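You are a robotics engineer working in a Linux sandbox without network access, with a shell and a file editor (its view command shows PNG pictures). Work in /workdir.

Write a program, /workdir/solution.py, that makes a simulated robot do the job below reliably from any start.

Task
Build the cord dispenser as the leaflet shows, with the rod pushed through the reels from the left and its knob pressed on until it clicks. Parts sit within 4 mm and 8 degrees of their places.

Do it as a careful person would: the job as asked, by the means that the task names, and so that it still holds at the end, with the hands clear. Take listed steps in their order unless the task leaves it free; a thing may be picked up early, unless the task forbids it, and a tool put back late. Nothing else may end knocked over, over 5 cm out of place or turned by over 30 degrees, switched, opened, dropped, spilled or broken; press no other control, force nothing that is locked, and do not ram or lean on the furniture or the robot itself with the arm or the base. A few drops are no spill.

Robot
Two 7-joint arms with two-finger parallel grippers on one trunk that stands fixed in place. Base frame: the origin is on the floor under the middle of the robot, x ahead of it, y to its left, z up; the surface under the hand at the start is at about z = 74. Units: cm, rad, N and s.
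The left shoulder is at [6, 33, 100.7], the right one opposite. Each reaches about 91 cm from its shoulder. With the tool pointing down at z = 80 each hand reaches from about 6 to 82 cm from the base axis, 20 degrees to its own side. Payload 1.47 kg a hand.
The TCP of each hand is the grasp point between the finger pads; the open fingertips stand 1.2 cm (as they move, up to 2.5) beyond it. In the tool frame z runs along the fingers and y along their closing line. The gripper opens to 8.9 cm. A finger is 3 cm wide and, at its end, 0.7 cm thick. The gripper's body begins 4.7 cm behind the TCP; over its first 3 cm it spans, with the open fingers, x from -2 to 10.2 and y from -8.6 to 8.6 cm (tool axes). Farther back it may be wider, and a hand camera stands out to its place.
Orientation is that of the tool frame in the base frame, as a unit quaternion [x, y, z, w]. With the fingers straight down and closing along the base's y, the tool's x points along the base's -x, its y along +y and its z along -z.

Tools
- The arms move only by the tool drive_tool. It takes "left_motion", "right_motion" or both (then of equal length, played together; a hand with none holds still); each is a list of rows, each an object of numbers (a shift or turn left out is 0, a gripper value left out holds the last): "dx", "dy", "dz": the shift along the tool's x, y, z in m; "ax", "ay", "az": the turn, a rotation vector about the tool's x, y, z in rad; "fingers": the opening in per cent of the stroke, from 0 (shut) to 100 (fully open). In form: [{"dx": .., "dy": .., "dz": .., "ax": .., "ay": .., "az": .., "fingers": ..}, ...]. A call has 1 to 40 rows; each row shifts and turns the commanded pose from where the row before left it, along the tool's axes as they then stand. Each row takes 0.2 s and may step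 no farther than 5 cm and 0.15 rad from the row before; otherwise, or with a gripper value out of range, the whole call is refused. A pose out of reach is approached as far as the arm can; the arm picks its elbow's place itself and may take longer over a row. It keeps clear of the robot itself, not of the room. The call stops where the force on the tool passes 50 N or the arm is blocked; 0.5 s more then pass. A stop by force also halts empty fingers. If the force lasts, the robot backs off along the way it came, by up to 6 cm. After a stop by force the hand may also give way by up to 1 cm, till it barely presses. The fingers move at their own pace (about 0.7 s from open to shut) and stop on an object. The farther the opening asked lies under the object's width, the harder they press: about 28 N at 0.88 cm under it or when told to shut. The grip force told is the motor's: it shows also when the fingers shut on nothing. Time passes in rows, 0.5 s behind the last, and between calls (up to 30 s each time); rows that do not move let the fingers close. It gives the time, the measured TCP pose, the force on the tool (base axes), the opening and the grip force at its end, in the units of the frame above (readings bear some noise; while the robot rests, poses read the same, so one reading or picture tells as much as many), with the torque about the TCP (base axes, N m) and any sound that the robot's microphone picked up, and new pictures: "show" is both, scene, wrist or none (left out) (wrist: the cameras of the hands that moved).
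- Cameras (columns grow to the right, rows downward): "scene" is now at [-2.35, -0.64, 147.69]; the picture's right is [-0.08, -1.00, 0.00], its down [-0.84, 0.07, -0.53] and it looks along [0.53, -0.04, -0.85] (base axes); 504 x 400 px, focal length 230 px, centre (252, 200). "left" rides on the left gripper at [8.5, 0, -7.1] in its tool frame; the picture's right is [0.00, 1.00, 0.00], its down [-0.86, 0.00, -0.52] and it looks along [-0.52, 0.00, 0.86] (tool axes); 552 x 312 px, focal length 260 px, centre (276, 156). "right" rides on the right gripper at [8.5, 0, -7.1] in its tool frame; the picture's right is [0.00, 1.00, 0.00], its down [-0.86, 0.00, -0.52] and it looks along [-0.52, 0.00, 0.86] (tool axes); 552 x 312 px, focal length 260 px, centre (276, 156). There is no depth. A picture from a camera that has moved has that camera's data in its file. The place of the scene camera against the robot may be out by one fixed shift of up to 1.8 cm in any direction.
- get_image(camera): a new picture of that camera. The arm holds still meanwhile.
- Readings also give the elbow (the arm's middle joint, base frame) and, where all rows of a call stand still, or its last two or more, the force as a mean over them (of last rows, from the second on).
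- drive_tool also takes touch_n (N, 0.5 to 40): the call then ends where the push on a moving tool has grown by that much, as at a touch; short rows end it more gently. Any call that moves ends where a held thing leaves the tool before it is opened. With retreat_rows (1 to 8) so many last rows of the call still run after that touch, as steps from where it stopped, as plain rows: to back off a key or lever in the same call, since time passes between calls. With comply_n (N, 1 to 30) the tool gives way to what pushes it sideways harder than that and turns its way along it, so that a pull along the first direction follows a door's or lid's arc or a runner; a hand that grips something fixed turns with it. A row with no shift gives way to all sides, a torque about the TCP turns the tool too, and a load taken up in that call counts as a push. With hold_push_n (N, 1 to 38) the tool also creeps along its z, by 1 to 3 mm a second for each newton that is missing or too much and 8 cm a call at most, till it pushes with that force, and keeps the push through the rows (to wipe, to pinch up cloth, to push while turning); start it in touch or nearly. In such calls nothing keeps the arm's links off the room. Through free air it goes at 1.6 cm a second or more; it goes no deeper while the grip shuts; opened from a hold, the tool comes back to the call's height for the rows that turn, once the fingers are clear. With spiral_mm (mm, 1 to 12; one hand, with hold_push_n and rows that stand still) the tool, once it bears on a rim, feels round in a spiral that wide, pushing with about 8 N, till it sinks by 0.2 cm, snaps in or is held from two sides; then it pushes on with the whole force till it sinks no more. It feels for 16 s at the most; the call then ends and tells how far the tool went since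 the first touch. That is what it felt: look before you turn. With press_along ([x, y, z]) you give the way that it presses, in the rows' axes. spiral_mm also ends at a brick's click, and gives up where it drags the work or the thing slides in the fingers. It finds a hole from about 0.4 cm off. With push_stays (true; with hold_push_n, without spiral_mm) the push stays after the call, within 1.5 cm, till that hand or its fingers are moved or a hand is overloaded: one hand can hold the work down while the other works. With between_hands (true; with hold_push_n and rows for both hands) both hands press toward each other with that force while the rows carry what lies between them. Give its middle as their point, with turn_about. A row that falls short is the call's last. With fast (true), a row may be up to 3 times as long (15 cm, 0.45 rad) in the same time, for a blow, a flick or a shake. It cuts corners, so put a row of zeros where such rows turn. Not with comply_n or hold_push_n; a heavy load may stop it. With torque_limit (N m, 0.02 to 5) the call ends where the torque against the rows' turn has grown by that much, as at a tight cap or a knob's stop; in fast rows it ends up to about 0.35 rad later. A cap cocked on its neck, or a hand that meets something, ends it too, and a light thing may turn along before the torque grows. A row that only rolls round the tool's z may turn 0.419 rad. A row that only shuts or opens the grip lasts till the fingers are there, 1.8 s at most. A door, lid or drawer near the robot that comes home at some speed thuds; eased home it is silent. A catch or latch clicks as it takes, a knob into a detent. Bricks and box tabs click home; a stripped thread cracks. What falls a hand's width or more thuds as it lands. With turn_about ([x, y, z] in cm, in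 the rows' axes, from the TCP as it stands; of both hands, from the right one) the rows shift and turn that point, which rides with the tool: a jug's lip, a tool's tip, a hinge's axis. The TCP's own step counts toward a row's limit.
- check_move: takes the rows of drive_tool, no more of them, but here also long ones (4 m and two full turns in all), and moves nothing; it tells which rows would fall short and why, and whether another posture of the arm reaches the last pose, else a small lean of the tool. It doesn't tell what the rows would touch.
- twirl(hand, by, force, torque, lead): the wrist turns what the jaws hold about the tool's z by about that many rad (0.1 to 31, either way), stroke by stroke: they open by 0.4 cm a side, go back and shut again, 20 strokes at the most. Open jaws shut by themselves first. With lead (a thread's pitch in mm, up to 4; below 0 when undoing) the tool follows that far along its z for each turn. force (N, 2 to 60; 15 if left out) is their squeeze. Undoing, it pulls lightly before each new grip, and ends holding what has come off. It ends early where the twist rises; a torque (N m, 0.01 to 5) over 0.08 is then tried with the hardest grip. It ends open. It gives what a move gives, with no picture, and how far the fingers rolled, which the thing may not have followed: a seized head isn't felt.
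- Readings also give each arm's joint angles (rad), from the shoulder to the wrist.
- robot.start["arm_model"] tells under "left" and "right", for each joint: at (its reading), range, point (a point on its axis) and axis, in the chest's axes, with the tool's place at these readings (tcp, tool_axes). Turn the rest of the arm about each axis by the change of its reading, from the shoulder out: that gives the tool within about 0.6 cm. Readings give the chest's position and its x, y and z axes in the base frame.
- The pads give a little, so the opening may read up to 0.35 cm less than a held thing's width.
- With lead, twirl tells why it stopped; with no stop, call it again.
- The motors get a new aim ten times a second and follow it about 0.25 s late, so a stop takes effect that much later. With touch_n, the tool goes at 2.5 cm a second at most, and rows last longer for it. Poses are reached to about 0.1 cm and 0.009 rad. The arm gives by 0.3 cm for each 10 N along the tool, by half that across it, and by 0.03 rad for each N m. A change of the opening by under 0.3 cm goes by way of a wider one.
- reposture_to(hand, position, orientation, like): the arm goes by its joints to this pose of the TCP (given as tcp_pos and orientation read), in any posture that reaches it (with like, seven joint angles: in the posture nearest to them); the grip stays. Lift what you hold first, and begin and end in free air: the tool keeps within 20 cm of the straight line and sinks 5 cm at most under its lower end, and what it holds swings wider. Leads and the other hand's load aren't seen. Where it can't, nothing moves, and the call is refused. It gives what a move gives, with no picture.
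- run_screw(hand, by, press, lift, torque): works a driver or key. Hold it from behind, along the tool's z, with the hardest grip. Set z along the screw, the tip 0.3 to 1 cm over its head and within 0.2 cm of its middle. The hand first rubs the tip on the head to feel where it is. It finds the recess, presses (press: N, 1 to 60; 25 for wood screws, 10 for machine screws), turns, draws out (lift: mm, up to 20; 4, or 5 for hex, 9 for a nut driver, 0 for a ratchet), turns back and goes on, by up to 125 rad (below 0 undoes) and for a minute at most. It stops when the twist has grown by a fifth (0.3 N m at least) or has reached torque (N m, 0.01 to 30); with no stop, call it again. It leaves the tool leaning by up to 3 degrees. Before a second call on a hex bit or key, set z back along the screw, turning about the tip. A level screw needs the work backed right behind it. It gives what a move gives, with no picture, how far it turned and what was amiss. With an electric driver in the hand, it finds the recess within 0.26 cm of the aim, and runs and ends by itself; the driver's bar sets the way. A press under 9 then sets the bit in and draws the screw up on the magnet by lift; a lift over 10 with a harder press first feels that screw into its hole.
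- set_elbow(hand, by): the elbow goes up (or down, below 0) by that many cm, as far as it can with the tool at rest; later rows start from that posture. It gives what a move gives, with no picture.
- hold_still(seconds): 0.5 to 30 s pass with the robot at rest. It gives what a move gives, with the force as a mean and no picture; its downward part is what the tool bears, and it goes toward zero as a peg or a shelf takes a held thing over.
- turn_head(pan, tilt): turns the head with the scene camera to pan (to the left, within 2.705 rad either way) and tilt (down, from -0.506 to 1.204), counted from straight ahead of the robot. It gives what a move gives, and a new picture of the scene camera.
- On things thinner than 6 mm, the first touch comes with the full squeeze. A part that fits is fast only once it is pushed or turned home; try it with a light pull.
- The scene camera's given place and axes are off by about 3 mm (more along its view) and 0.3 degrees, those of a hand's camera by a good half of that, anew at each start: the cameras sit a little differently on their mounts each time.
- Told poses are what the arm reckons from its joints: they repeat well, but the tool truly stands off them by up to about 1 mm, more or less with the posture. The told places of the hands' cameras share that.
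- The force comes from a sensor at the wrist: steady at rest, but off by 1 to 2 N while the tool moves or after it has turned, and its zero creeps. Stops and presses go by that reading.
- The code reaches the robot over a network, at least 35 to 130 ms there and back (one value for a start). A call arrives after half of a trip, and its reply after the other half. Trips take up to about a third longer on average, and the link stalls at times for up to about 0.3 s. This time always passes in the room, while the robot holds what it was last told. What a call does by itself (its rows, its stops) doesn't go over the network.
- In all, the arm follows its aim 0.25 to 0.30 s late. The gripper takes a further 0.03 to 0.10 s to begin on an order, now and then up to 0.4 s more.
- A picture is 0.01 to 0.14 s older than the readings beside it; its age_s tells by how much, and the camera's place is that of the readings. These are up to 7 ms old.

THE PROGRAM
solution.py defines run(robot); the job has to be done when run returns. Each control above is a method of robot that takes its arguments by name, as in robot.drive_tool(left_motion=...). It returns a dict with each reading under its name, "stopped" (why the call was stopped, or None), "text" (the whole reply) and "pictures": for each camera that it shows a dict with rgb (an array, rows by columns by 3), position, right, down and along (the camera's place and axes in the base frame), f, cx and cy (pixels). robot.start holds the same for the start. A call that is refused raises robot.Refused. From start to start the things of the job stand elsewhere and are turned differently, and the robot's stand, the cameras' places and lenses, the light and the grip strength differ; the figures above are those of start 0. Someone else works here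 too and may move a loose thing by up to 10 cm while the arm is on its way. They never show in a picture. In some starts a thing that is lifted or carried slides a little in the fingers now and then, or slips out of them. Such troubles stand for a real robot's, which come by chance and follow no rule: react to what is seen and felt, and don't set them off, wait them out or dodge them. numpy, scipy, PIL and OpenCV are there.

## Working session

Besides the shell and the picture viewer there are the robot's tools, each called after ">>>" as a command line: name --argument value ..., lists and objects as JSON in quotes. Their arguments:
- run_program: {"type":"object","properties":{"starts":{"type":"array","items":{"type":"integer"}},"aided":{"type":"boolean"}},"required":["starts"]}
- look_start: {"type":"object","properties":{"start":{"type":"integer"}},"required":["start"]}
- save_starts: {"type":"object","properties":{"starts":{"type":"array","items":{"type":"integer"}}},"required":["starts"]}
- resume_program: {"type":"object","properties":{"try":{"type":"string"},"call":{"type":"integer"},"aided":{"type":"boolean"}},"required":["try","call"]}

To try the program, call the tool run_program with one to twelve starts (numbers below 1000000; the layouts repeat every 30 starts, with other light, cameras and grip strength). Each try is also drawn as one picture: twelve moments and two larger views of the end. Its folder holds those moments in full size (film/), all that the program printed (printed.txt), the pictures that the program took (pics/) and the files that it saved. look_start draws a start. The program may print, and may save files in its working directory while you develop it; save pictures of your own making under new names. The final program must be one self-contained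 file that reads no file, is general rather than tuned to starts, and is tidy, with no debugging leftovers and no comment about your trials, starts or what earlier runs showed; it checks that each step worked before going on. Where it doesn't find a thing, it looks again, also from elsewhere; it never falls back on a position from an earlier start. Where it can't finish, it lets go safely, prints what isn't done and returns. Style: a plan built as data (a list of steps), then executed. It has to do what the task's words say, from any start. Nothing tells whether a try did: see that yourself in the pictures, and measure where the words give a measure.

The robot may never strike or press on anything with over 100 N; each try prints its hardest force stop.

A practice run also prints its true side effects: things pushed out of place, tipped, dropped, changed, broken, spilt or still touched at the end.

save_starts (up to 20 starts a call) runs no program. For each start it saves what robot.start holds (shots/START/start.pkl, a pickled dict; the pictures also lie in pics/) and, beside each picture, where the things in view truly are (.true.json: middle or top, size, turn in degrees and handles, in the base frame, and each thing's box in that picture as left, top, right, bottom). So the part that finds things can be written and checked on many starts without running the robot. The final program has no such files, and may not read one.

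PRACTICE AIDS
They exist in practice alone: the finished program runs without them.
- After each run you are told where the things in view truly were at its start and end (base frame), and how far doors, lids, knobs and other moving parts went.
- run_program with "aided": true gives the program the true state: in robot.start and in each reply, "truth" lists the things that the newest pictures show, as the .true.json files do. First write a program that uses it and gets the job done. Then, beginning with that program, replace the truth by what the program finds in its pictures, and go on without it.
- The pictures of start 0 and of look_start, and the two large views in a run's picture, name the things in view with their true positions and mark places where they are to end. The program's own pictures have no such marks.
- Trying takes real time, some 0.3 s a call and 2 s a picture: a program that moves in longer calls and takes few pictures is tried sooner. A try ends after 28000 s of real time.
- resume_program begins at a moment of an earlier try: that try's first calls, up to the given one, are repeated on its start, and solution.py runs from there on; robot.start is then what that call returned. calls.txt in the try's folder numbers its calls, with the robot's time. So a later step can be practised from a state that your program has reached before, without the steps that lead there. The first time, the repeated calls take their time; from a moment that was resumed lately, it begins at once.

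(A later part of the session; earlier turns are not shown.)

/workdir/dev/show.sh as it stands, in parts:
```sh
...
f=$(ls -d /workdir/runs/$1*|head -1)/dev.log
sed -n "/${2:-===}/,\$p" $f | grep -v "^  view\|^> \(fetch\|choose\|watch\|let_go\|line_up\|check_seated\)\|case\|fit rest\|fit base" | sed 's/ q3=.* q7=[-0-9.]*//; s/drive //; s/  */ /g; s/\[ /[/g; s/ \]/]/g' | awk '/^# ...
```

```bash
cd /workdir; sed -n 183,193p runs/035_start72/dev.log | cut -c1-200; sed -n 476,646p runs/035_start72/dev.log | grep -v "^  view\|fit base\|fit rest" | sed 's/ q3=.* q7=[-0-9.]*//; s/drive //; s/  */ /g' | cut -c1-170 | head -130; for r in runs/03[1245]*; do grep -A8 "^> pass_on" $r/dev.log | grep -m20 "fit .* reel" | awk -v r=$r '{printf "%s ", $4} END{print r}'; done | head -60
```

```text
#93 t167.3 drive r n11 {} p[ 50.22 -33.81  83.47] F[ 1.4 -5.   0.5] o5.5 g23.2 q3=-0.31 q7=-1.05   
#94 t168.3 drive r n2 {} p[ 50.21 -33.77  83.5 ] F[ 0.7 -4.8  0.8] o5.5 g22.6 q3=-0.31 q7=-1.06   
  view 32 right
    held1 red reel [0.72] first 0.72 n1 moved [0. 0. 0.] nominal+ [0. 0. 0.] rot [0. 0. 0.] err[ 0.21 -0.07  0.13]
#96 t173.2 drive l n15 {} p[ 50.17 -28.35  91.26] F[-0.2  0.2  0.1] o7.81 g0.0 q3=0.24 q7=2.27   
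#97 t175.0 drive l n2 {} p[ 50.13 -28.21  91.11] F[0.  0.1 0.4] o7.81 g0.0 q3=0.24 q7=2.27   
  view 33 left
    fit red reel 0.39 moved [-0.24 -0.22 -0.17] rot [-0.13 -0.69 -1.19] err[-0.02 -0.28 -0.03]
#99 t176.8 drive l n1 {} p[ 50.17 -26.17  94.39] F[0.2 0.3 0.2] o7.81 g0.1 q3=0.24 q7=2.25   
!!! the left hand does not see the red reel
> recover
=== step 7 rod started from the left (after call 264)
#265 t457.1 l n35 {} p[ 45.58 13.97 101.09] F[0.2 0.1 0.6] o8.9 g0.1 
#266 t458.1 l n2 {} p[ 45.57 13.96 101.05] F[0. 0. 0.4] o8.9 g0.1 
 search rest 0.51 at [37.78 20.37 73.98] err[-0.12 0.17 -1.02]
#268 t467.7 r n40 {} p[ 45.02 -15.45 98.88] F[ 1.3 -1.2 -1.4] o8.9 g0.1 
#269 t470.2 r n9 {} p[ 45.7 -16.02 101.05] F[ 3.4 -1.6 -2.6] o8.9 g0.1 
#270 t471.2 r n2 {} p[ 45.62 -16.01 100.96] F[ 3.4 -1.4 -2.3] o8.9 g0.0 
 search green case 0.58 at [ 52.09 -49.44 73.97] err[0.09 0.06 0.02]
#272 t479.3 l n31 {} p[ 54.38 13.95 101.02] F[0. 0.1 0.1] o8.9 g0.1 
#273 t480.5 l n2 {} p[ 54.38 13.94 101.03] F[-0.2 0.2 -0.2] o8.9 g0.0 
#275 t488.3 r n31 {} p[ 54.4 -15.97 100.99] F[-0.6 0.2 -1.3] o8.9 g0.1 
#276 t489.4 r n2 {} p[ 54.38 -16.07 101. ] F[-0.8 0.1 -1.4] o8.9 g0.1 
#278 t497.4 l n31 {} p[ 35.53 7.98 101.05] F[-0.1 0.3 0.4] o8.9 g0.1 
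#279 t498.4 l n2 {} p[ 35.53 7.98 101.04] F[-0.1 0.1 0.4] o8.9 g0.1 
 search base 0.54 at [44.96 0.04 73.99] err[-0.04 0.04 0.07]
 search rest 0.56 at [37.76 20.43 73.98] err[-0.14 0.23 -1.02]
#281 t507.7 r n31 {} p[ 37.61 -11.96 101.02] F[ 3.3 -1.7 -2.8] o8.9 g0.1 
#282 t508.8 r n2 {} p[ 37.59 -12.02 101.06] F[ 3.3 -1.2 -2.8] o8.9 g0.0 
#284 t516.4 r n28 {} p[ 40.31 -35.98 101. ] F[-1.1 0.6 -1.4] o8.9 g0.0 
#285 t517.5 r n2 {} p[ 40.33 -35.98 101.02] F[-0.9 0.4 -1.4] o8.9 g0.1 
#287 t520.7 r n9 {} p[ 56.41 -33.98 100.94] F[-0.7 0.5 -1. ] o8.9 g0.2 
#288 t521.7 r n2 {} p[ 56.41 -33.99 100.94] F[-0.8 0.3 -1.3] o8.9 g0.1 
#290 t529.1 l n31 {} p[ 58.33 -0.03 101.09] F[-0.2 0.1 0. ] o8.9 g0.1 
#291 t530.2 l n2 {} p[ 58.33 -0.02 101.07] F[-0.1 -0.1 0.1] o8.9 g0.0 
 search base 0.45 at [44.88 -0.25 73.96] err[-0.13 -0.25 0.03]
#293 t539.1 l n30 {} p[ 45.53 7.97 101. ] F[0. 0. 0.4] o8.9 g0.1 
#294 t540.1 l n2 {} p[ 45.52 7.97 101.03] F[0. 0.1 0.6] o8.9 g0.1 
#296 t543.9 l n7 {} p[ 45.61 20.02 101.02] F[0. 0.2 0.6] o8.9 g0.0 
#297 t544.9 l n2 {} p[ 45.6 20.01 101.02] F[ 0.1 -0.1 0.7] o8.9 g0.0 
 search comb 0.42 at [ 25.07 -11.95 73.99] err[-1.93 4.05 -0.01]
 search rest 0.55 at [37.87 20.32 73.95] err[-0.03 0.12 -1.05]
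> hunt rod
 locate rod 0.36 at [42.43 17.77 83.17] up [-0.46 0.03 0.89] err[ 0.73 -3.53 6.47] cpu 7.8
#299 t564.0 l n40 {} p[45.04 17.93 92.21] F[0. 0. 0.3] o8.9 g0.1 
#300 t567.6 l n15 {} p[44.77 17.09 88.81] F[-0.3 -0.4 0.3] o8.9 g0.1 
#301 t568.7 l n2 {} p[44.77 17.09 88.82] F[-0.1 -0.2 0.4] o8.9 g0.2 
 search rest 0.71 at [37.88 20.22 73.88] err[-0.02 0.02 -1.12]
#303 t574.3 l n21 {} p[39.32 8.59 87.6 ] F[-0.2 -0.2 -0.1] o8.9 g0.2 
#304 t575.3 l n2 {} p[39.28 8.66 87.7 ] F[-0.2 -0.3 -0.1] o8.9 g0.1 
 locate rod 0.32 at [41.16 21.4 75.27] up [-1. -0. 0.04] err[-0.54 0.1 -1.43] cpu 3.5
#306 t586.9 r n31 {} p[ 45.66 -22.05 101.01] F[ 3.3 -1.7 -2.9] o8.9 g0.1 
#307 t588.0 r n2 {} p[ 45.65 -22.05 101.01] F[ 3.2 -1.6 -2.7] o8.9 g0.0 
 search green case 0.56 at [ 52.21 -49.38 73.98] err[0.21 0.12 0.03]
 search rest 0.53 at [ 38.69 -57.33 74. ] err[ 0.79 -77.53 -1. ]
#309 t590.8 r n4 {} p[ 45.63 -10.01 101.01] F[ 3.1 -1.6 -2.6] o8.9 g0.0 
#310 t591.9 r n2 {} p[ 45.63 -10.03 101. ] F[ 3.3 -1.6 -2.6] o8.9 g0.1 
> hunt rod
 locate rod 0.40 at [46.66 -2.31 81.03] up [-0.97 -0.19 0.16] err[ 4.96 -23.61 4.33] cpu 2.9
#312 t604.5 r n40 {} p[ 37.23 -27.35 98.46] F[-1. 0.5 0.1] o8.9 g0.2 
#313 t606.3 r n6 {} p[ 35.99 -30.05 98.02] F[ 0.1 0.3 -0.9] o8.9 g0.1 
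#314 t607.3 r n2 {} p[ 36. -30.04 98.02] F[-0.1 0.4 -0.6] o8.9 g0.1 
#315 t608.9 l n4 {} p[42.38 -0.01 91.63] F[-0.2 -0.5 -0.4] o8.9 g0.2 
#316 t610.0 l n2 {} p[42.43 0.02 91.64] F[-0.3 -0.4 -0.1] o8.9 g0.1 
#318 t615.2 l n17 {} p[43.39 7.27 92.85] F[-0.1 -0.3 0.3] o8.9 g0.0 
#319 t616.2 l n2 {} p[43.4 7.31 92.82] F[-0.3 -0.4 0.3] o8.9 g0.1 
 locate rod 0.35 at [43.29 9.92 81.84] up [-0.56 -0.02 0.83] err[ 1.59 -11.38 5.14] cpu 5.0
#321 t626.2 l n16 {} p[ 54.43 8.03 101.04] F[-0.3 0. 0.2] o8.9 g0.1 
#322 t627.3 l n2 {} p[ 54.39 8. 101.01] F[-0.3 0.2 0.1] o8.9 g0.1 
#324 t630.0 l n4 {} p[ 54.43 20.04 100.93] F[0.2 0.2 0.1] o8.9 g0.0 
#325 t631.0 l n2 {} p[ 54.45 20.04 100.94] F[-0.2 -0.1 0. ] o8.9 g0.1 
> hunt rod
 locate rod 0.76 at [30.28 16.71 79.7 ] up [-0.86 0.09 0.5 ] err[-11.42 -4.59 3. ] cpu 4.5
#327 t643.6 l n34 {} p[35.04 16.66 88.8 ] F[-0.1 -0.2 0.5] o8.9 g0.0 
#328 t645.2 repos l n0 {} p[35.05 16.63 88.8 ] F[-0.1 -0.3 0.4] o8.9 g0.1 
#329 t646.2 l n2 {} p[35.04 16.65 88.8 ] F[ 0.1 -0.1 0.3] o8.9 g0.0 
 search rest 0.65 at [37.91 20.29 73.93] err[ 0.01 0.09 -1.07]
#331 t655.4 l n34 {} p[39.33 16.68 88.78] F[-0.3 -0.1 0.1] o8.9 g0.1 
#332 t656.4 l n2 {} p[39.34 16.68 88.8 ] F[-0.4 0. 0. ] o8.9 g0.0 
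 search rest 0.52 at [37.81 20.24 73.88] err[-0.1 0.04 -1.12]
 locate rod 0.36 at [41.35 21.97 75.64] up [-1. -0. 0.] err[-0.35 0.67 -1.06] cpu 5.0
> fetch rod
> choose_way rod
 way left->left z[ 0. -0. -1.] w1.0 o3.2 cpu 0.2
> pick rod
#334 t667.5 l n16 {} p[41.56 22.13 86.5 ] F[-0.3 0.1 0.2] o3.17 g0.1 
#335 t669.0 repos l n0 {} p[41.52 22.09 86.51] F[-0.2 0. 0.2] o3.17 g0.0 
#336 t670.0 l n2 {} p[41.52 22.08 86.52] F[-0.3 -0.1 0.2] o3.17 g0.0 
 fit rod 0.62 moved [ 0.09 0.04 -0.01] rot [-0.05 0. -0.47] err[-0.09 -0.06 -0.03]
#338 t672.0 l n1 {} p[41.61 21.94 84.58] F[-0.1 0. 0.5] o3.17 g0.1 
#339 t675.2 l n13 {'touch_n': 5} p[41.57 21.97 78.53] F[0.1 0. 0. ] o3.17 g0.0 
 fit rod 0.66 moved [-0.03 0.02 -0.04] rot [-0.14 0. 0.18] err[-0.1 -0.05 -0.05]
#341 t676.5 l n2 {} p[41.58 21.95 78.54] F[ 0.1 -0.1 0.5] o0.96 g23.3 
#342 t678.0 l n4 {} p[41.56 21.87 80.98] F[ 0. -0.2 -0.3] o0.96 g23.1 
> line_up rod
#343 t679.8 l n5 {} p[49.58 17.44 85.73] F[ 0. 0. -0.6] o0.96 g23.2 
#344 t680.8 l n2 {} p[49.69 17.46 85.76] F[-0.1 0.1 -0.7] o0.96 g22.6 
> watch rod
#345 t689.5 r n40 {} p[34.65 2.73 93.65] F[ 3. 3. -4.9] o8.9 g0.1 
#346 t690.5 r n2 {} p[34.64 2.72 93.63] F[ 3. 3.1 -4.9] o8.9 g0.1 
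 held2 rod [0.84] first 0.84 n1 moved [ 0.04 -0.02 0. ] nominal+ [ 0.04 -0.02 0. ] rot [ 0. -0.01 -0.01] err[-0.06 0.01 -0. ]
 gleam -1.1 [90]
#349 t693.7 l n11 {'touch_n': 5} p[49.84 17.46 80.88] F[-0.2 -0.1 -0.2] o0.96 g22.6 
#350 t694.9 l n3 {'touch_n': 5} p[49.71 16.6 80.82] F[ 0.2 0.1 -0.4] o0.96 g23.3 
 held2 rod [0.67] first 0.57 n31 moved [-0. 0.02 -0.21] nominal+ [ 0.04 0.01 -0.29] rot [ 0. -0.75 -0. ] err[-0.02 -0.03 0.25]
 gleam 0.9 [90]
#353 t696.8 l n2 {'touch_n': 5} p[49.61 16.6 80.7 ] F[ 0.1 -0.2 -0.4] o0.96 g22.9 
 held2 rod [0.68] first 0.58 n31 moved [ 0. -0.01 0.05] nominal+ [ 0.04 -0. -0.19] rot [-0. -0.34 0. ] err[-0.13 -0.02 0.12]
 gleam 0.0 [90]
#356 t698.6 l n1 {} p[49.6 16.5 80.7] F[ 0.1 -0.2 -0.6] o0.96 g23.0 
#357 t707.7 r n40 {} p[43.1 -7.9 86.08] F[-1.3 0.2 -0.4] o3.04 g0.0 
#358 t709.6 r n6 {} p[44.46 -9.52 85.96] F[ 0. 0.4 -0.9] o3.04 g0.0 
#359 t710.7 r n2 {} p[44.49 -9.52 84.77] F[-0.1 0.2 -1.2] o3.04 g0.0 
#360 t713.5 r n11 {'touch_n': 5} p[44.42 -9.52 79.76] F[ 0.4 -0.3 0.2] o3.04 g0.1 
#361 t714.7 r n3 {'touch_n': 5} p[44.59 -8.55 79.82] F[ 0.4 -0.7 0.3] o3.04 g0.1 
 offset rod [-16.13 0.08 0.1 ] rot [ 0.03 0.14 -0.3 ]
#362 t717.1 l n8 {'touch_n': 7} p[49.02 13.9 80.72] F[-2.6 1. 0.2] o0.96 g23.1 
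 offset rod [-13.43 -0.02 0.01] rot [-0.28 -0.05 -0.46]
 offset rod [-13.28 0.07 0.07] rot [-0.06 0.26 -0.28]
#365 t721.3 l n14 {'touch_n': 7} p[48.04 8.93 80.71] F[-1.2 0.2 0.2] o0.96 g22.8 
 offset rod [-8.22 0.01 0.07] rot [0.01 0.35 0.04]
#368 t722.9 r n3 {} p[44.35 -9.78 87.78] F[-0.1 0.5 -0.3] o3.04 g0.0 
> let_go rod base
#369 t724.1 l n2 {} p[48.1 8.94 80.64] F[-0.1 -0.1 0.4] o2.56 g0.1 
#370 t725.7 l n5 {} p[48.05 8.93 88.65] F[ 0. -0.3 0.2] o2.56 g0.2 
0.66 0.64 0.62 runs/031_start50
0.79 0.8 runs/031_start51
0.75 0.77 0.76 runs/031_start52
0.8 0.8 runs/031_start53
0.75 0.71 0.58 runs/031_start54
0.8 0.79 0.73 runs/031_start55
0.77 0.77 0.77 runs/031_start56
0.79 0.73 runs/031_start57
0.68 0.71 0.59 runs/031_start59
0.76 0.75 0.74 runs/031_start60
0.75 0.73 runs/031_start61
0.79 0.83 runs/031_start62
0.8 0.74 runs/032_start0
0.73 0.76 0.72 runs/032_start1
0.74 0.69 0.73 runs/032_start19
0.75 0.73 0.73 runs/032_start26
0.68 0.76 runs/032_start29
0.76 0.78 0.75 runs/032_start3
0.77 0.78 0.73 runs/032_start36
0.83 0.81 0.84 runs/032_start37
0.75 0.78 0.76 runs/032_start39
0.74 0.73 0.75 runs/032_start43
0.78 0.76 runs/032_start63
0.73 0.72 0.66 runs/032_start64
0.55 0.57 runs/034_start29
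0.76 0.81 runs/034_start3
0.79 0.78 0.83 runs/034_start37
0.77 0.76 0.74 runs/034_start39
0.76 0.71 0.77 runs/034_start43
0.82 0.83 runs/034_start65
0.48 0.67 0.49 runs/034_start66
0.74 0.7 0.73 runs/034_start67
runs/034_start68
0.71 0.71 0.72 runs/034_start69
0.73 0.71 runs/034_start70
0.78 0.82 0.79 runs/034_start71
0.39 0.72 0.4 0.41 0.4 0.47 0.42 0.48 runs/035_start72
0.73 0.71 0.7 runs/035_start73
0.78 0.71 runs/035_start74
0.83 0.78 0.8 runs/035_start76
0.77 0.74 runs/035_start77
0.77 0.7 0.76 runs/035_start78
0.75 0.74 runs/035_start79
0.66 0.82 runs/035_start80
0.73 runs/035_start81
0.81 0.75 0.8 runs/035_start82
0.78 0.79 0.74 runs/035_start83
0.84 0.76 0.83 runs/035_start84
```

```bash
cd /workdir; grep -n "rod\|rest" runs/035_start72/dev.log | sed -n 1,60p | cut -c1-150; grep -n "view" runs/035_start72/dev.log | awk -F: '$1>476 && $1<590' | tr '\n' ' '
```

```text
21:    search rest 0.63 at [37.84 20.35 73.98] err[-0.06  0.15 -1.02]
35:    fit rest 0.43 moved [-0.1  -0.04 -0.02] err[-0.16  0.11 -1.04]
320:    fit rest 0.21 moved [0.09 0.34 0.07] err[ 0.05  0.34 -1.01]
476:=== step 7 rod started from the left (after call 264)
481:    search rest 0.51 at [37.78 20.37 73.98] err[-0.12  0.17 -1.02]
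501:    search rest 0.56 at [37.76 20.43 73.98] err[-0.14  0.23 -1.02]
526:    search rest 0.55 at [37.87 20.32 73.95] err[-0.03  0.12 -1.05]
527:> hunt rod
528:    locate rod 0.36 at [42.43 17.77 83.17] up [-0.46  0.03  0.89] err[ 0.73 -3.53  6.47] cpu 7.8
534:    search rest 0.71 at [37.88 20.22 73.88] err[-0.02  0.02 -1.12]
539:    fit rest 0.18 moved [-0.06  0.07  0.05] err[-0.08  0.09 -1.07]
540:    locate rod 0.32 at [41.16 21.4  75.27] up [-1.   -0.    0.04] err[-0.54  0.1  -1.43] cpu 3.5
546:    search rest 0.53 at [ 38.69 -57.33  74.  ] err[  0.79 -77.53  -1.  ]
551:> hunt rod
552:    locate rod 0.40 at [46.66 -2.31 81.03] up [-0.97 -0.19  0.16] err[  4.96 -23.61   4.33] cpu 2.9
564:    locate rod 0.35 at [43.29  9.92 81.84] up [-0.56 -0.02  0.83] err[  1.59 -11.38   5.14] cpu 5.0
572:> hunt rod
573:    locate rod 0.76 at [30.28 16.71 79.7 ] up [-0.86  0.09  0.5 ] err[-11.42  -4.59   3.  ] cpu 4.5
579:    search rest 0.65 at [37.91 20.29 73.93] err[ 0.01  0.09 -1.07]
583:    search rest 0.52 at [37.81 20.24 73.88] err[-0.1   0.04 -1.12]
584:    locate rod 0.36 at [41.35 21.97 75.64] up [-1. -0.  0.] err[-0.35  0.67 -1.06] cpu 5.0
585:> fetch rod
586:> choose_way rod
588:> pick rod
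593:    fit rod 0.62 moved [ 0.09  0.04 -0.01] rot [-0.05  0.   -0.47] err[-0.09 -0.06 -0.03]
597:    fit rod 0.66 moved [-0.03  0.02 -0.04] rot [-0.14  0.    0.18] err[-0.1  -0.05 -0.05]
600:> line_up rod
603:> watch rod
609:    held2 rod [0.84] first 0.84 n1 moved [ 0.04 -0.02  0.  ] nominal+ [ 0.04 -0.02  0.  ] rot [ 0.   -0.01 -0.01] err[-0.06  0.01 -0.  ]
616:    held2 rod [0.67] first 0.57 n31 moved [-0.    0.02 -0.21] nominal+ [ 0.04  0.01 -0.29] rot [ 0.   -0.75 -0.  ] err[-0.02 -0.03  0.25]
622:    held2 rod [0.68] first 0.58 n31 moved [ 0.   -0.01  0.05] nominal+ [ 0.04 -0.   -0.19] rot [-0.   -0.34  0.  ] err[-0.13 -0.02  0.12]
630:    offset rod [-16.13   0.08   0.1 ] rot [ 0.03  0.14 -0.3 ]
632:    offset rod [-13.43  -0.02   0.01] rot [-0.28 -0.05 -0.46]
636:    offset rod [-13.28   0.07   0.07] rot [-0.06  0.26 -0.28]
638:    offset rod [-8.22  0.01  0.07] rot [0.01 0.35 0.04]
644:> let_go rod base
647:=== step 8 rod pushed through the reels (after call 370)
651:> review rod
656:    offset rod [-8.27 -0.21  0.09] rot [0.01 0.17 0.57]
657:    reviewed rod [0.55, 0.55, 0.27] off [-8.42 -0.08 -0.04] err[-0.14 -0.06 -0.02]
664:    offset rod [-8.4  -0.02 -0.05] rot [-0.13 -0.17  0.33]
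666:    offset rod [ 0.15 -0.01 -0.09] rot [-0.15 -0.01  0.33]
667:> let_go rod base
672:> review rod
677:    offset rod [ 0.15  0.   -0.  ] rot [ 0. -0.  0.]
678:    reviewed rod [0.63, 0.63, 0.6] off [-0.15  0.02 -0.02] err[-0.01 -0.12 -0.07]
679:=== step 9 knob on the rod (after call 387)
681:> review rod
686:    offset rod [-0.15  0.02 -0.02] rot [-0.   -0.07  0.18]
687:    reviewed rod [0.54, 0.54, 0.31] off [-0.16  0.01  0.01] err[-0.02 -0.1  -0.04]
479:  view 81 left 485:  view 82 right 490:  view 83 left 494:  view 84 right 498:  view 85 left 504:  view 86 right 508:  view 87 right 511:  view 88 right 514:  view 89 left 519:  view 90 left 523:  view 91 left 532:  view 92 left 537:  view 93 left 543:  view 94 right 549:  view 95 right 558:  view 96 left 562:  view 97 left 567:  view 98 left 571:  view 99 left 577:  view 100 left 582:  view 101 left 
```

```bash
cd /workdir; cat dev/src/5_world.py; cat dev/off.py
```

```text
# ---------------------------------------------------------------- what stands where

EXACT, SURE, PLAUSIBLE, GONE = 0.7, 0.58, 0.45, 0.3
WALL_GAP = 8.0
OVER_BASE = box(both(8), both(5.2), (FLOOR_Z, 12))


def separation(some, others):
    """A lower bound of the distance between two lists of solids (pose, blocks); below 0 where they overlap."""
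    least = 5.0
    for (place_a, blocks_a), (place_b, blocks_b) in itertools.product(some, others):
        b_in_a, a_in_b = inverse(place_a) @ place_b, inverse(place_b) @ place_a
        middles = apply(b_in_a, [b.middle for b in blocks_b])
        radii = np.array([b.radius for b in blocks_b])
        for a in blocks_a:
            for k in np.flatnonzero(a.distance(middles) - radii < least):
                least = min(least, max(a.outside(apply(b_in_a, blocks_b[k].corners)),
                                       blocks_b[k].outside(apply(a_in_b, a.corners))))
    return least


def corners_of(solids):
    return np.vstack([apply(place, block.corners) for place, blocks in solids for block in blocks])


def lowest(solids):
    return corners_of(solids)[:, 2].min()


def mean_of(scores):
    scores = [score for score in scores if score is not None]
    return float(np.mean(scores)) if scores else None


class World:
    """Each known thing with its holder (None for the table, another thing's name or an arm) and its pose there."""

    def __init__(self, body):
        self.body, self.things = body, {name: ("rest", local) for name, local in ON_REST.items()}
        self.wall, self.front = max(arm.tool[1, 3] for arm in body.arms) + 14, 40.0
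        self.fallen, self.last_seen = set(), {}

    def holder(self, name):
        return self.things[name][0] if name in self.things else "unknown"

    def place(self, name):
        if name not in self.things:
            raise Trouble(f"the {name} is not where it was")
        holder, local = self.things[name]
        return local if holder is None else (holder.tool if isinstance(holder, Arm) else self.place(holder)) @ local

    def put(self, name, place, holder=None):
        anchor = UPRIGHT if holder is None else holder.tool if isinstance(holder, Arm) else self.place(holder)
        self.things[name] = (holder, inverse(anchor) @ place)

    def set_down(self, name, place):
        """Notes a part that lies on the table or on the base; there it takes the likeness nearest to its seat."""
        shape, part = SHAPES[name], PARTS[name]
        base = self.place("base") if name != "base" and self.known("base") else None
        if base is not None and separation([(place, shape.blocks)], [(base, [OVER_BASE])]) < 0:
            likeness = min(part.likenesses, key=lambda same: angle(place @ same, base @ part.seat))
            self.put(name, place @ likeness, "base")
        else:
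            self.put(name, shape.settled(place))

    def forget(self, name):
        """Drops a thing's place. If it did not stand on the table, it may now lie in any attitude."""
        if self.holder(name) is not None:
            self.fallen.add(name)
        self.last_seen[name] = self.place(name)
        del self.things[name]

    def load(self, holder):
        """What a thing or an arm carries, with the poses there."""
        return {name: local for name, (carrier, local) in self.things.items() if carrier == holder}

    def known(self, name):
        holder = self.holder(name)
        return holder is None or isinstance(holder, Arm) or (holder != "unknown" and self.known(holder))

    def solids(self, without=()):
        return [(self.place(name), SHAPES[name].blocks) for name in self.things
                if self.known(name) and name not in without and self.holder(name) not in without]

    def view(self, arm, picture):
        other = self.body.other(arm)
        screens = [(arm.tool, finger_blocks(arm.opening)), (other.tool, hand_blocks(other.opening))]
        return View(picture, arm.tool @ arm.mount, screens)

    def room(self, solids, without=()):
        """How far these solids stay from the wall and from all other things."""
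        return min(self.wall - corners_of(solids)[:, 1].max(), separation(solids, self.solids(without)))

    def fit(self, name, guess, views, spread=ON_TABLE, axes=np.eye(3), reaches=(5, 3, 2, 1.5)):
        """Fits a thing to the views from a guess: its score, None where it is out of sight, and its pose.

        Seen from the side, the gleam on the held rod's shaft outshines its outline, so that only its head counts.
        """
        held, load = isinstance(self.holder(name), Arm), self.load(name)
        shape = ROD_HEAD if held and name == "rod" else SHAPES[name]
        near = [(p, blocks) for p, blocks in self.solids([name]) if gap(p, guess) < 30]
        carried = [(guess @ local, SHAPES[part].blocks) for part, local in load.items()]
        place = refine(shape, guess, views, spread, axes, near + carried, reaches)
        group = [(shape, place)] + [(SHAPES[part], place @ local) for part, local in load.items()]
        trust = 0.9 if held and name != "rod" else 0.0
        own, *others = [mean_of(agreement(s, p, view, near + [(q, t.blocks) for t, q in group if q is not p], trust)
                                for view in views) for s, p in group]
        support = mean_of(others)
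        return (own if own is None or support is None else 0.6 * own + 0.4 * support), place

    def climb(self, name, view, best):
        """Fits a thing of the table from guesses round its best pose so far, as long as that gives a better one."""
        while True:
            start = best
            for x, y in itertools.product((-0.7, 0, 0.7), repeat=2):
                guess = shift(x, y) @ SHAPES[name].settled(start[1])
                score, place = self.fit(name, guess, [view], reaches=(8, 5, 3, 2, 1.5))
                if (score or 0) > best[0] + 0.04:
                    best = (score, place)
            if best is start:
                return best

    def nearby(self, name, view):
        """Fits a thing of the table at its known place, or a little off it."""
        guess = SHAPES[name].settled(self.place(name))
        best = self.fit(name, guess, [view])
        if best[0] is None or best[0] > EXACT:
            return best
        score, place = self.fit(name, guess, [view], UNMOVED, reaches=(3, 2, 1.5))
        return self.climb(name, view, max(best, (score or 0, place), key=first))

    def search(self, name, view):
        """The best pose of a thing that stands on the table in this view, near its known place if it has one."""
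        shape, best = SHAPES[name], (0.0, None)
        for guess in resting_poses(shape, view, self.solids([name]), shape.stances[0]):
            if not self.known(name) or gap(guess, self.place(name)) < 14:
                score, place = self.fit(name, guess, [view])
                if (score or 0) > best[0] and view.shows(shape, place) > 0.6:
                    best = (score, place)
        return self.climb(name, view, best) if best[0] > GONE else best

    def doubt(self, name, place, views):
        """What speaks against a pose: that the thing would float, sink into something or be out of a view."""
        solid = [(place, SHAPES[name].blocks)]
        height = lowest(solid) - TABLE
        floating = min(height, separation(solid, self.solids([name])))
        buried = -separation(solid, self.solids([name, "rod"])) if name != "rod" else 0
        unseen = 0.6 - min(view.shows(SHAPES[name], place) for view in views)
        return max(0, 0.3 * max(-height - 0.2, floating - 0.4, buried - 0.4), unseen)

    def locate(self, name, views, hints):
        """The best pose of a thing in any attitude in two views, with its score; hints are poses worth trying."""
        shape, fits = SHAPES[name], [(0.0, None)]
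        akin = (shape.colour, "print") + ("red",) * (shape.colour == "brown")
        lookalikes = [(self.place(other), SHAPES[other].blocks) for other in self.things
                      if self.known(other) and (name == "base" if other == "rest" else SHAPES[other].colour in akin)]
        resting = [guess for view, stance in itertools.product(views, shape.stances)
                   for guess in resting_poses(shape, view, self.solids([name]), stance)]
        for guess in hints + resting + tumbled_poses(shape, views, lookalikes):
            score, place = self.fit(name, guess, views, LOOSE, reaches=(6, 4, 3, 2, 1.5))
            fits.append(((score or 0) - self.doubt(name, place, views), place))
        return max(fits, key=first)

    def follow(self, name, view, least=0.6):
        """Confirms a thing of the table at its place, or finds it elsewhere, or forgets it. True if it was seen."""
        score, place = None, None
        if self.known(name) and view.shows(SHAPES[name], self.place(name)) > least:
            score, place = self.nearby(name, view)
        if (score or 0) < SURE and (name == "base" or name not in self.fallen):
            found, elsewhere = self.search(name, view)
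            from_afar = name == "base" and view.eye[2] > TABLE + 28
            if found > max(SURE - 0.1 * from_afar, (score or 0) + 0.05):
                score, place = found, elsewhere
        if score is not None and score > PLAUSIBLE:
            self.put(name, place)
            return True
        if score is not None and score < GONE:
            self.forget(name)
        return False

    def follow_all(self, view):
        """Follows all that stands on the table and gives the names of what was seen."""
        return [name for name in SHAPES if name != "leaflet" and self.holder(name) in (None, "unknown")
                and self.follow(name, view)]

    def widen_bounds(self):
        """The table reaches at least as far as what stands on it, and the wall is some way beyond."""
        if self.known("rest"):
            corners = corners_of(self.solids(["leaflet", *self.fallen]))
            self.wall, self.front = max(self.wall, corners[:, 1].max() + WALL_GAP), min(self.front, corners[:, 0].min())

    def observe(self, view):
        seen = self.follow_all(view)
        if "rest" in seen:
            self.widen_bounds()
        return seen

    def confirm(self, views):
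        """Drops what these views don't bear out, such as a drawing taken for a part, and seeks it anew in them."""
        seen = [name for view in views for name in self.follow_all(view)]
        for name in self.load(None):
            if name not in seen + ["leaflet"]:
                self.forget(name)
                for view in views:
                    self.follow(name, view)
        self.widen_bounds()

    def open_spots(self, name, near, wanted):
        """Points of the table well away from its edges: first those with the wanted room round them, near a point."""
        spots = np.array([(x, y, TABLE + 0.7) for x in np.arange(self.front + 6, 70, 3)
                          for y in np.arange(-36, self.wall - 19, 3)])
        room = np.min([block.distance(apply(inverse(place), spots))
                       for place, blocks in self.solids([name]) for block in blocks], axis=0)
        cost = 0.15 * np.linalg.norm(spots[:, :2] - near[:2], axis=1) - np.minimum(room, wanted)
        return spots[cost.argsort(), :2]
import sys, pickle, json, glob, types, time
exec(''.join(open(f).read() for f in sorted(glob.glob('/workdir/dev/src/*.py'))))
np.set_printoptions(precision=2, suppress=True, linewidth=200)
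NM = {'base': 'dispenser base', 'red reel': 'red cord reel', 'yellow reel': 'yellow cord reel', 'blue reel': 'blue cord reel', 'comb': 'cord comb',
       'rest': 'parts rest', 'knob': 'rod knob', 'rod': 'reel rod', 'first divider': 'divider', 'second divider': 'divider', 'leaflet': 'leaflet',
       'yellow case': 'yellow sample case', 'green case': 'green sample case'}
@functools.cache
def raws(run): return pickle.load(open(glob.glob(f'/workdir/runs/{run}*/views.pkl')[0], 'rb'))
def load(run, n):
    r = raws(run)[n - 1]; job = Job(types.SimpleNamespace(start=pickle.load(open('/workdir/shots/0/start.pkl', 'rb'))))
    arms = {a.name: a for a in job.body.arms}
    for a in job.body.arms:
        a.tool, a.opening = r['arms'][a.name]; a.aim = a.tool
        ms = [x['mount'] for x in raws(run)[:n + 1] if x['arm'] == a.name]
        if ms: a.mount = ms[-1]
    job.world.things = {k: (arms.get(h, h), l) for k, (h, l) in r['things'].items()}
    job.world.wall = r.get('wall', 45); job.grip = {k: Grip(*g) for k, g in r.get('grip', {}).items()}
    job.truth = r['truth']
    return job, job.world.view(arms[r['arm']], r['picture']), arms[r['arm']]
def err(job, name, place):
    ts = [t for t in job.truth if t['name'] == NM.get(name)]
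    return min((apply(place, SHAPES[name].middle) - t['centre'] for t in ts), key=np.linalg.norm) if ts else None
def overlay(v, items, k=3, crop=None, others=()):
    im = cv2.resize(v.rgb, None, fx=k, fy=k, interpolation=cv2.INTER_CUBIC)
    for name, p in items:
        rows = visible_edges(SHAPES[name], p, v, [(q, SHAPES[o].blocks) for o, q in items if o != name] + list(others))
        for x, y in (v.project(apply(p, rows[:, :3])) + 0.5) * k: cv2.circle(im, (int(x * 8), int(y * 8)), 10, (0, 255, 0), -1, cv2.LINE_AA, 3)
    if crop is not None:
        c = (v.project(crop[0][None])[0] * k).astype(int); r = int(crop[1] * k); im = np.pad(im, ((r, r), (r, r), (0, 0)))[c[1]:c[1] + 2 * r, c[0]:c[0] + 2 * r]
    return np.ascontiguousarray(im[::-1, ::-1, ::-1])
```

```bash
cd /workdir; cat dev/src/3_vision.py
```

```text
# ---------------------------------------------------------------- pictures

CAMERA_MOUNT = pose((8.5, 0, -7.056), Rotation.from_rotvec((-0.4258, -0.4258, 1.5277)).as_matrix())

# Hue range in degrees and the saturation from which a pixel counts half.
COLOURS = {"wood": (22, 38, 0.28), "brown": (8, 34, 0.24), "red": (-18, 10, 0.36), "yellow": (38, 60, 0.45),
           "green": (105, 155, 0.28), "teal": (163, 203, 0.24), "blue": (208, 240, 0.28), "print": (-30, 330, 0.36),
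           "dark brown": (10, 25, 0.24)}

ON_TABLE = np.array([3, 3, 0.05, 0.003, 0.003, 0.5])
UNMOVED = np.array([0.15, 0.15, 0.05, 0.003, 0.003, 0.025])
LOOSE = np.array([1, 1, 1, 0.25, 0.25, 0.25])
IN_FINGERS = np.array([0.6, 0.03, 0.6, 0.012, 0.2, 0.012])
UNTURNED = np.array([0.6, 0.03, 0.6, 0.001, 0.001, 0.001])
ON_AXLE = np.array([0.5, 0.1, 0.05, 0.002, 0.002, 0.002])
AT_REST = np.array([0.03, 0.03, 0.03, 0.012, 0.012, 0.012])


def fingertip(opening):
    """How far the fingertips stand beyond the TCP."""
    openings, reaches = (0, 1.8, 3.6, 5.3, 6.2, 7.1, 8, 8.9), (2.45, 2.5, 2.43, 2.24, 2.06, 1.83, 1.55, 1.2)
    return float(np.interp(opening, openings, reaches))


@functools.cache
def finger_blocks(opening):
    tip, half, blocks = fingertip(opening), opening / 2, []
    for s in (1, -1):
        blocks.append(box(both(1.5), (half * s, (half + 0.75) * s), (tip - 5.2, tip)))
        blocks.append(box(both(0.9), (half * s + 0.1 * s, (half + 1.4) * s), (tip - 5.5, tip - 2.3)))
        blocks.append(Block([(x, y * s, z) for x in both(1.9) for y, z in (
            (half + 0.3, tip - 4.9), (half + 1.9, tip - 4.9), (half + 4.1, tip - 7), (half + 4.1, -10), (0.3, -10))]))
    return blocks


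class View:
    """A picture with its camera's pose and the solids (pose, blocks) that stand in front of things."""

    def __init__(self, picture, camera, screens=()):
        self.rgb = np.asarray(picture["rgb"])
        self.camera, self.screens = camera, list(screens)
        self.focal, self.centre = picture["f"], np.array([picture["cx"], picture["cy"]]) - 0.5
        self.height, self.width = self.rgb.shape[:2]
        self.smooth = cv2.GaussianBlur(self.rgb.astype(np.float32), (0, 0), 0.6)
        self.open = self.uncovered(self.screens)
        top, low = self.smooth.max(2), self.smooth.min(2)
        grey = self.smooth[(top - low < 0.35 * top) & (top > 45) & (top < 245) & self.open]
        if len(grey) < 500:
            grey = np.full((1, 3), 128.0)
        self.level = float(np.median(grey))
        tint = np.median(grey / grey.mean(1, keepdims=True), axis=0).astype(np.float32)
        self.hsv = cv2.cvtColor(self.smooth / tint, cv2.COLOR_RGB2HSV)
        self.masks = {}

    @property
    def eye(self):
        return self.camera[:3, 3]

    def project(self, points):
        local = (points - self.eye) @ self.camera[:3, :3]
        return local[:, :2] / np.maximum(local[:, 2:], 0.5) * self.focal + self.centre

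    def ray(self, pixel):
        return unit(self.camera[:3, :3] @ np.r_[(pixel - self.centre) / self.focal, 1])

    def on_level(self, pixel, z):
        """Where the ray through a pixel meets the height z."""
        ray = self.ray(pixel)
        return self.eye + ray * (z - self.eye[2]) / min(ray[2], -0.02)

    def scale_at(self, point):
        """Pixels per cm."""
        return self.focal / np.linalg.norm(point - self.eye)

    def within(self, pixels, margin=2):
        return ((pixels >= margin) & (pixels < np.array([self.width, self.height]) - 1 - margin)).all(1)

    def shows(self, shape, place):
        """The share of a shape that lies in the picture and clear of the hands."""
        points = apply(place, shape.edges[:, :3])
        pixels = self.project(points)
        columns, rows = pixels[self.within(pixels) & ((points - self.eye) @ self.camera[:3, 2] > 2)].astype(int).T
        return self.open[rows, columns].sum() / len(points)

    def draw(self, place, corner_sets, scale=1.0):
        canvas = np.zeros((int(self.height * scale), int(self.width * scale)), np.uint8)
        for corners in corner_sets:
            points = apply(place, corners)
            if ((points - self.eye) @ self.camera[:3, 2]).max() > 1:
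                pixels = ((self.project(points) + 0.5) * scale - 0.5) * 8
                cv2.fillConvexPoly(canvas, cv2.convexHull(np.round(pixels).astype(np.int32)), 1, shift=3)
        return canvas

    def uncovered(self, solids):
        covered = np.zeros((self.height, self.width), np.uint8)
        for place, blocks in solids:
            covered |= self.draw(place, [block.corners for block in blocks])
        return cv2.dilate(covered, np.ones((3, 3), np.uint8)) == 0

    def mask(self, colour):
        """How much each pixel is of this colour, from 0 to 1. A bright pixel may be pale from glare."""
        if colour not in self.masks:
            low, high, strength = COLOURS[colour]
            hue, saturation, value = np.moveaxis(self.hsv, 2, 0)
            hue, shade = (hue + 30) % 360 - 30, np.clip(0.5 * (55 - value), 0, 15)
            saturation = saturation * np.maximum(1, value / self.level)
            self.masks[colour] = (np.clip((np.minimum(hue - low, high - hue) + shade) / 4 + 0.5, 0, 1)
                                  * np.clip((saturation - strength) / 0.16 + 0.5, 0, 1)
                                  * np.clip((value - 8) / 10, 0, 1)).astype(np.float32)
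        return self.masks[colour]

    def edge_offsets(self, pixels, normals, reach):
        """Along each normal: the offset of the likeliest edge within reach, and its strength."""
        steps = np.arange(-reach - 1, reach + 1.01, 0.5)
        profile = 0
        for aside in (-1, 0, 1):
            at = pixels + aside * normals[:, ::-1] * (1, -1)
            grid = (at[:, None] + steps[None, :, None] * normals[:, None]).astype(np.float32)
            profile = profile + cv2.remap(self.smooth, grid[..., 0], grid[..., 1], cv2.INTER_LINEAR,
                                          borderMode=cv2.BORDER_REPLICATE) / 3
        slope = np.linalg.norm(profile[:, 2:] - profile[:, :-2], axis=2) * 110 / self.level
        steps = steps[1:-1]
        peak = (slope[:, 1:-1] >= slope[:, :-2]) & (slope[:, 1:-1] >= slope[:, 2:])
        best = (peak * np.sqrt(slope[:, 1:-1]) * np.exp(-0.5 * (steps[1:-1] / reach) ** 2)).argmax(1) + 1
        rows = np.arange(len(slope))
        a, b, c = (slope[rows, best + k] for k in (-1, 0, 1))
        offsets = steps[best] + 0.5 * np.clip(0.5 * (a - c) / np.minimum(a - 2 * b + c, -1e-6), -1, 1)
        return offsets, peak[rows, best - 1] * np.clip((b - 2.5) / 9, 0, 1)


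def hidden(points, eye, solids, skin):
    out = np.zeros(len(points), bool)
    for place, blocks in solids:
        back = inverse(place)
        local, local_eye = apply(back, points), apply(back, eye)
        for block in blocks:
            out |= block.hides(local, local_eye, skin)
    return out


def visible_edges(shape, place, view, others):
    """Rows of point and tangent, in the shape's frame, of the edges that the view shows."""
    rows = shape.outline(apply(inverse(place), view.eye))
    points = apply(place, rows[:, :3])
    keep = view.within(view.project(points)) & ((points - view.eye) @ view.camera[:3, 2] > 2)
    rows, points = rows[keep], points[keep]
    return rows[~(hidden(points, view.eye, [(place, shape.blocks)], 0.05)
                  | hidden(points, view.eye, list(others) + view.screens, -0.03))]


def edge_matches(rows, place, view, reach):
    """For each edge point: the matching pixel, the normal there, the misfit and the strength of the edge."""
    points = apply(place, rows[:, :3])
    pixels = view.project(points)
    along = view.project(points + 0.01 * rows[:, 3:] @ place[:3, :3].T) - pixels
    normals = along[:, ::-1] * (-1, 1) / (np.linalg.norm(along, axis=1, keepdims=True) + 1e-12)
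    nearness = max(1.0, 17 / np.linalg.norm(points.mean(0) - view.eye))
    offsets, strength = view.edge_offsets(pixels, normals, reach * nearness)
    return pixels + offsets[:, None] * normals, normals, offsets / nearness, strength


def refine(shape, place, views, spread, axes=np.eye(3), others=(), reaches=(5, 3, 2, 1.5), anchor=None):
    """Moves the shape onto the views' edges. spread tells how far it may shift and turn along axes from anchor."""
    anchor = place if anchor is None else anchor
    for reach in reaches:
        matches = []
        for view in views:
            rows = visible_edges(shape, place, view, others)
            if len(rows) > 5:
                matches.append((view, rows[:, :3]) + edge_matches(rows, place, view, reach))
        for _ in range(3):
            middle = apply(place, shape.middle)
            drift = np.r_[(middle - apply(anchor, shape.middle)) @ axes,
                          anchor[:3, :3] @ turn_between(anchor, place) @ axes]
            normal, gradient = np.diag(spread ** -2.0), drift / spread ** 2
            if not shape.period:
                normal[3:, 3:] += 1e6 * np.outer(place[:3, 2] @ axes, place[:3, 2] @ axes)
            for view, local, targets, normals, _, strength in matches:
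                points = apply(place, local)
                seen = (points - view.eye) @ view.camera[:3, :3]
                residual = ((view.project(points) - targets) * normals).sum(1)
                push = np.c_[normals, -(normals * seen[:, :2]).sum(1) / seen[:, 2]] * view.focal / seen[:, 2:]
                push = push @ view.camera[:3, :3].T
                jacobian = np.hstack([push @ axes, np.cross(points - middle, push) @ axes])
                weight = strength / (1 + (residual / max(0.5, reach / 3)) ** 2) * min(1, 60 / len(points)) / 0.3
                normal = normal + jacobian.T @ (jacobian * weight[:, None])
                gradient = gradient + jacobian.T @ (weight * residual)
            step = -np.linalg.solve(normal, gradient)
            place = pose(middle + axes @ step[:3]) @ turn(axes @ step[3:]) @ pose(-middle) @ place
    return place


def agreement(shape, place, view, others=(), trust=0.0):
    """From 0 to 1: how well edges and colour in the view bear the shape out. None if too little of it shows.

    trust is the least that the colour counts for.
    """
    rows = visible_edges(shape, place, view, others)
    if len(rows) < 0.12 * len(shape.edges):
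        return None
    _, _, offsets, strength = edge_matches(rows, place, view, 3)
    edges = np.mean(strength / (1 + offsets ** 4))
    probes = apply(place, shape.paint_probes)
    in_front = [(p, [b for b in blocks if hidden(probes, view.eye, [(p, [b])], 0.05).any()]) for p, blocks in others]
    painted = (view.draw(place, shape.paint) > 0) & view.open
    area = painted & view.uncovered(in_front)
    if area.sum() < max(25, 0.2 * painted.sum()):
        return None
    return float(edges * np.clip(view.mask(shape.colour)[area].mean() / 0.55, trust, 1))


def gleam_swing(view, place, axis):
    """The turn of the rod, about its head and this axis, at which the gleam on its shaft runs straight along it."""
    along, across = np.meshgrid(np.arange(0.5, 14.5, 0.2), np.arange(-0.65, 0.66, 0.1), indexing="ij")
    images, head, found = (view.smooth.mean(2), np.float32(view.open)), place[:3, 3], [(0.4, 0.0)]
    for swing in np.arange(-0.6, 0.6, 0.005):
        shaft = apply(turn(axis, swing), place[:3, 2])
        points = head + np.outer(along, shaft) + np.outer(across, unit(np.cross(shaft, view.eye - head)))
        pixels = view.project(points).reshape(*along.shape, 2).astype(np.float32)
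        grey, seen = (cv2.remap(image, pixels, None, cv2.INTER_LINEAR) for image in images)
        slopes = (np.tanh(np.diff(grey) * 18 / view.level) * seen.min(1, keepdims=True)).mean(0)
        ridge = 2 * np.linalg.norm(slopes[slopes > 0]) * np.linalg.norm(slopes[slopes < 0])
        found.append((ridge - 0.3 * abs(swing), swing))
    return max(found)[1]


class Patches:
    """The patches of a colour in a view that none of the given solids explains."""

    def __init__(self, view, colour, solids, scale):
        free = view.open & view.uncovered(solids)
        mask = view.mask(colour) * free
        self.view, self.scale = view, scale
        self.evidence = cv2.resize(np.where(free, mask, 0.3).astype(np.float32), None, fx=scale, fy=scale,
                                   interpolation=cv2.INTER_AREA)
        _, _, stats, centres = cv2.connectedComponentsWithStats((mask > 0.5).astype(np.uint8))
        self.areas, self.centres = stats[1:, cv2.CC_STAT_AREA], centres[1:]

    def sized_like(self, shape):
        """The middles of the patches over the table, those nearest to the shape's size first."""
        found = []
        for area, centre in zip(self.areas, self.centres):
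            spot = self.view.on_level(centre, TABLE + 1.5)
            share = area / self.view.scale_at(spot) ** 2 / shape.painted
            if 0.1 < share < 12 and all(a < v < b for v, (a, b) in zip(spot, TABLE_AREA)):
                found.append((abs(np.log(share)), centre))
        return [centre for _, centre in sorted(found, key=first)]

    def vote(self, shape, place, reach):
        """Slides the shape's outline by up to reach cm: the best score and the pixel of the paint's middle there."""
        middle = apply(place, shape.paint_middle)
        pixel, inside = self.view.project(middle[None])[0], self.view.draw(place, shape.paint, self.scale)
        if inside.sum() < 6:
            return -1.0, pixel
        x, y, w, h = cv2.boundingRect(inside)
        rim, reach = max(2, int(0.12 * np.sqrt(inside.sum()))), int(reach * self.view.scale_at(middle) * self.scale) + 1
        inside = np.pad(inside[y:y + h, x:x + w], rim)
        band = cv2.dilate(inside, np.ones((2 * rim + 1,) * 2, np.uint8)) - inside
        template = (inside / inside.sum() - 0.6 * band / band.sum()).astype(np.float32)
        pad = reach + rim
        window = np.pad(self.evidence, pad)[y:y + h + 2 * pad, x:x + w + 2 * pad]
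        _, score, _, best = cv2.minMaxLoc(cv2.matchTemplate(window, template, cv2.TM_CCORR))
        return score, pixel + (np.array(best) - reach) / self.scale


def centred(shape, attitude, point):
    """The pose with this attitude that has the middle of the shape's paint at the point."""
    return pose(point - apply(attitude, shape.paint_middle)) @ attitude


def distinct(shape, scored, keep):
    """The best poses, of which no two are alike."""
    chosen = []
    for _, place in sorted(scored, key=first, reverse=True):
        if len(chosen) == keep:
            break
        swings = [angle(place, p) if shape.period else np.linalg.norm(place[:3, 2] - p[:3, 2]) for p in chosen]
        if all(gap(place, p) > 2 or swing > 0.45 for p, swing in zip(chosen, swings)):
            chosen.append(place)
    return chosen


def resting_poses(shape, view, others, stance):
    """Rough poses of a shape in this stance on the table."""
    patches = Patches(view, shape.colour, others, 0.5 if shape.radius > 5 else 1.0)
    height, found = TABLE + apply(stance, shape.paint_middle)[2], []
    yaws = np.arange(0, (shape.period or 0.1) if abs(stance[2, 2]) > 0.5 else 2 * PI, PI / 18)
    for centre, yaw in itertools.product(patches.sized_like(shape)[:5], yaws):
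        place = centred(shape, turn(Z, yaw) @ stance, view.on_level(centre, height))
        score, pixel = patches.vote(shape, place, min(0.6 * shape.radius, 5))
        if score > 0.15:
            found.append((score, centred(shape, place, view.on_level(pixel, height))))
    return distinct(shape, found, 4)


def crossing(views, pixels):
    """The point nearest to the rays through one pixel of each view, and how far they miss it."""
    across = [np.eye(3) - np.outer(ray, ray) for ray in map(View.ray, views, pixels)]
    point = np.linalg.solve(sum(across) + 1e-9 * np.eye(3), sum(a @ view.eye for a, view in zip(across, views)))
    return point, np.linalg.norm(across[0] @ (point - views[0].eye))


@functools.cache
def attitudes(shape):
    """Turns of a shape that cover all its looks."""
    count = 110 if shape.period else int(17 * max(3, shape.radius) ** 2)
    turns = []
    for k in range(count):
        tipped = turn(Z, k * PI * (3 - np.sqrt(5))) @ turn(Y, np.arccos(1 - (2 * k + 1) / count))
        turns += [tipped @ turn(Z, roll) for roll in np.arange(0, shape.period or 0.1, PI / 9)]
    return turns


def tumbled_poses(shape, views, lookalikes):
    """Rough poses of a shape in any attitude, from the patches of its colour that two views share."""
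    colour = "dark brown" if shape.colour == "brown" else shape.colour
    scale = 0.5 if shape.radius > 3 and shape.painted > 8 else 1.0
    patches = [Patches(view, colour, lookalikes, scale) for view in views]

    def by_colour(place, reach):
        scores, pixels = zip(*[patch.vote(shape, place, reach) for patch in patches])
        point, miss = crossing(views, pixels)
        return np.mean(scores) - 0.2 * miss, centred(shape, place, point)

    def by_edges(score, place):
        for view in views:
            _, _, offsets, strength = edge_matches(shape.outline(apply(inverse(place), view.eye))[::2], place, view, 4)
            score += 0.5 * np.mean(strength / (1 + (offsets / 3) ** 2))
        return score, place

    def wriggled(place):
        best = by_edges(*by_colour(place, 0.4))
        for step, axis in itertools.product((0.16, -0.16, 0.07, -0.07), (X, Y, Z)):
            tried = centred(shape, turn(axis, step) @ best[1], apply(best[1], shape.paint_middle))
            best = max(best, by_edges(*by_colour(tried, 0.4)), key=first)
        return best

    points, found = [], []
    for pixels in sorted_pairs(*[patch.sized_like(shape)[:6] for patch in patches]):
        point, miss = crossing(views, pixels)
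        if (miss < 0.5 + 0.1 * shape.radius and TABLE - 1 < point[2] < TABLE + 11
                and all(np.linalg.norm(point - other) > 2 for other in points)):
            points.append(point)
    for point in points[:3]:
        places = [centred(shape, attitude, point) for attitude in attitudes(shape)]
        places = [place for place in places if apply(place, shape.corners)[:, 2].min() > TABLE - 1.5
                  and apply(place, shape.middle)[2] < TABLE + 11]
        votes = [by_colour(place, 0.3 * np.sqrt(shape.painted)) for place in places]
        least = max(0.1, 0.7 * max(map(first, votes), default=0))
        found += [by_edges(*vote) for vote in votes if vote[0] > least]
    return distinct(shape, [wriggled(place) for place in distinct(shape, found, 16)], 12)


def sorted_pairs(some, others):
    """All pairs from two lists, those from their beginnings first."""
    indices = sorted(itertools.product(range(len(some)), range(len(others))), key=sum)
    return [(some[i], others[j]) for i, j in indices]


def find_leaflet(views, others):
    """The pose, facing the robot, at which the leaflet's drawings best explain the leftover colour, or None."""
    points, drawn = leaflet_print()
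    masks = [cv2.GaussianBlur(view.mask("print"), (0, 0), 1.5) * view.uncovered(others) for view in views]

    def best_of(xs, ys, yaws):
        spots, found = np.array([(x, y, TABLE) for x in xs for y in ys]), []
        for yaw in yaws:
            placed, votes = (spots[:, None] + apply(turn(Z, yaw), points)).reshape(-1, 3), 0
            for view, mask in zip(views, masks):
                pixels = view.project(placed).astype(np.float32).reshape(len(spots), -1, 2)
                seen, coloured = (cv2.remap(np.float32(image), pixels, None, cv2.INTER_NEAREST)
                                  for image in (view.open, mask * view.open))
                votes = votes + np.where(drawn, coloured - 0.2 * seen, -0.4 * coloured).sum(1)
            found.append((votes.max(), *spots[votes.argmax(), :2], yaw))
        return max(found)

    _, x, y, yaw = best_of(np.arange(56, 100, 2), np.arange(-26, 28, 2), np.arange(-0.4, 0.41, 0.1) - PI / 2)
    nearby = np.linspace(-1, 1, 7)
    votes, x, y, yaw = best_of(x + 1.5 * nearby, y + 1.5 * nearby, yaw + 0.08 * nearby)
    return shift(x, y, TABLE) @ turn(Z, yaw) if votes > 7 else None


def finger_edges(opening):
    """The edges that the fingers show against the background."""
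    half, tip, rows = opening / 2, fingertip(opening) - 0.15, []
    for s in (1, -1):
        rows += [line((1.5, (half + 0.25) * s, tip), (1.5, (half + 0.68) * s, tip), 0.09),
                 line((1.5, (half + 0.765) * s, tip - 0.15), (1.5, (half + 0.765) * s, tip - 2), 0.13),
                 line((1.1, half * s, tip), (-1.2, half * s, tip), 0.16),
                 line((-1.443, half * s, tip - 0.3), (-1.443, half * s, tip - 2.8), 0.17),
                 line((0.8, (half + 1.386) * s, tip - 2.6), (0.8, (half + 1.386) * s, tip - 4.4), 0.15)]
    return np.vstack(rows)


def camera_on_fingers(pictures, opening):
    """The camera's true pose in the tool frame, from pictures of the open fingers."""
    fingers = Shape(None, cones=[(-9, 0.1, -8.9, 0.1)], marks=[finger_edges(opening)], period=PI)
    fingers.middle = CAMERA_MOUNT[:3, 3]
    views = [View(picture, CAMERA_MOUNT) for picture in pictures]
    place = refine(fingers, UPRIGHT, views, np.array([0.4, 0.4, 0.4, 0.003, 0.003, 0.003]),
                   reaches=(12, 9, 6, 4, 3, 2, 1.5))
    return inverse(place) @ CAMERA_MOUNT
```

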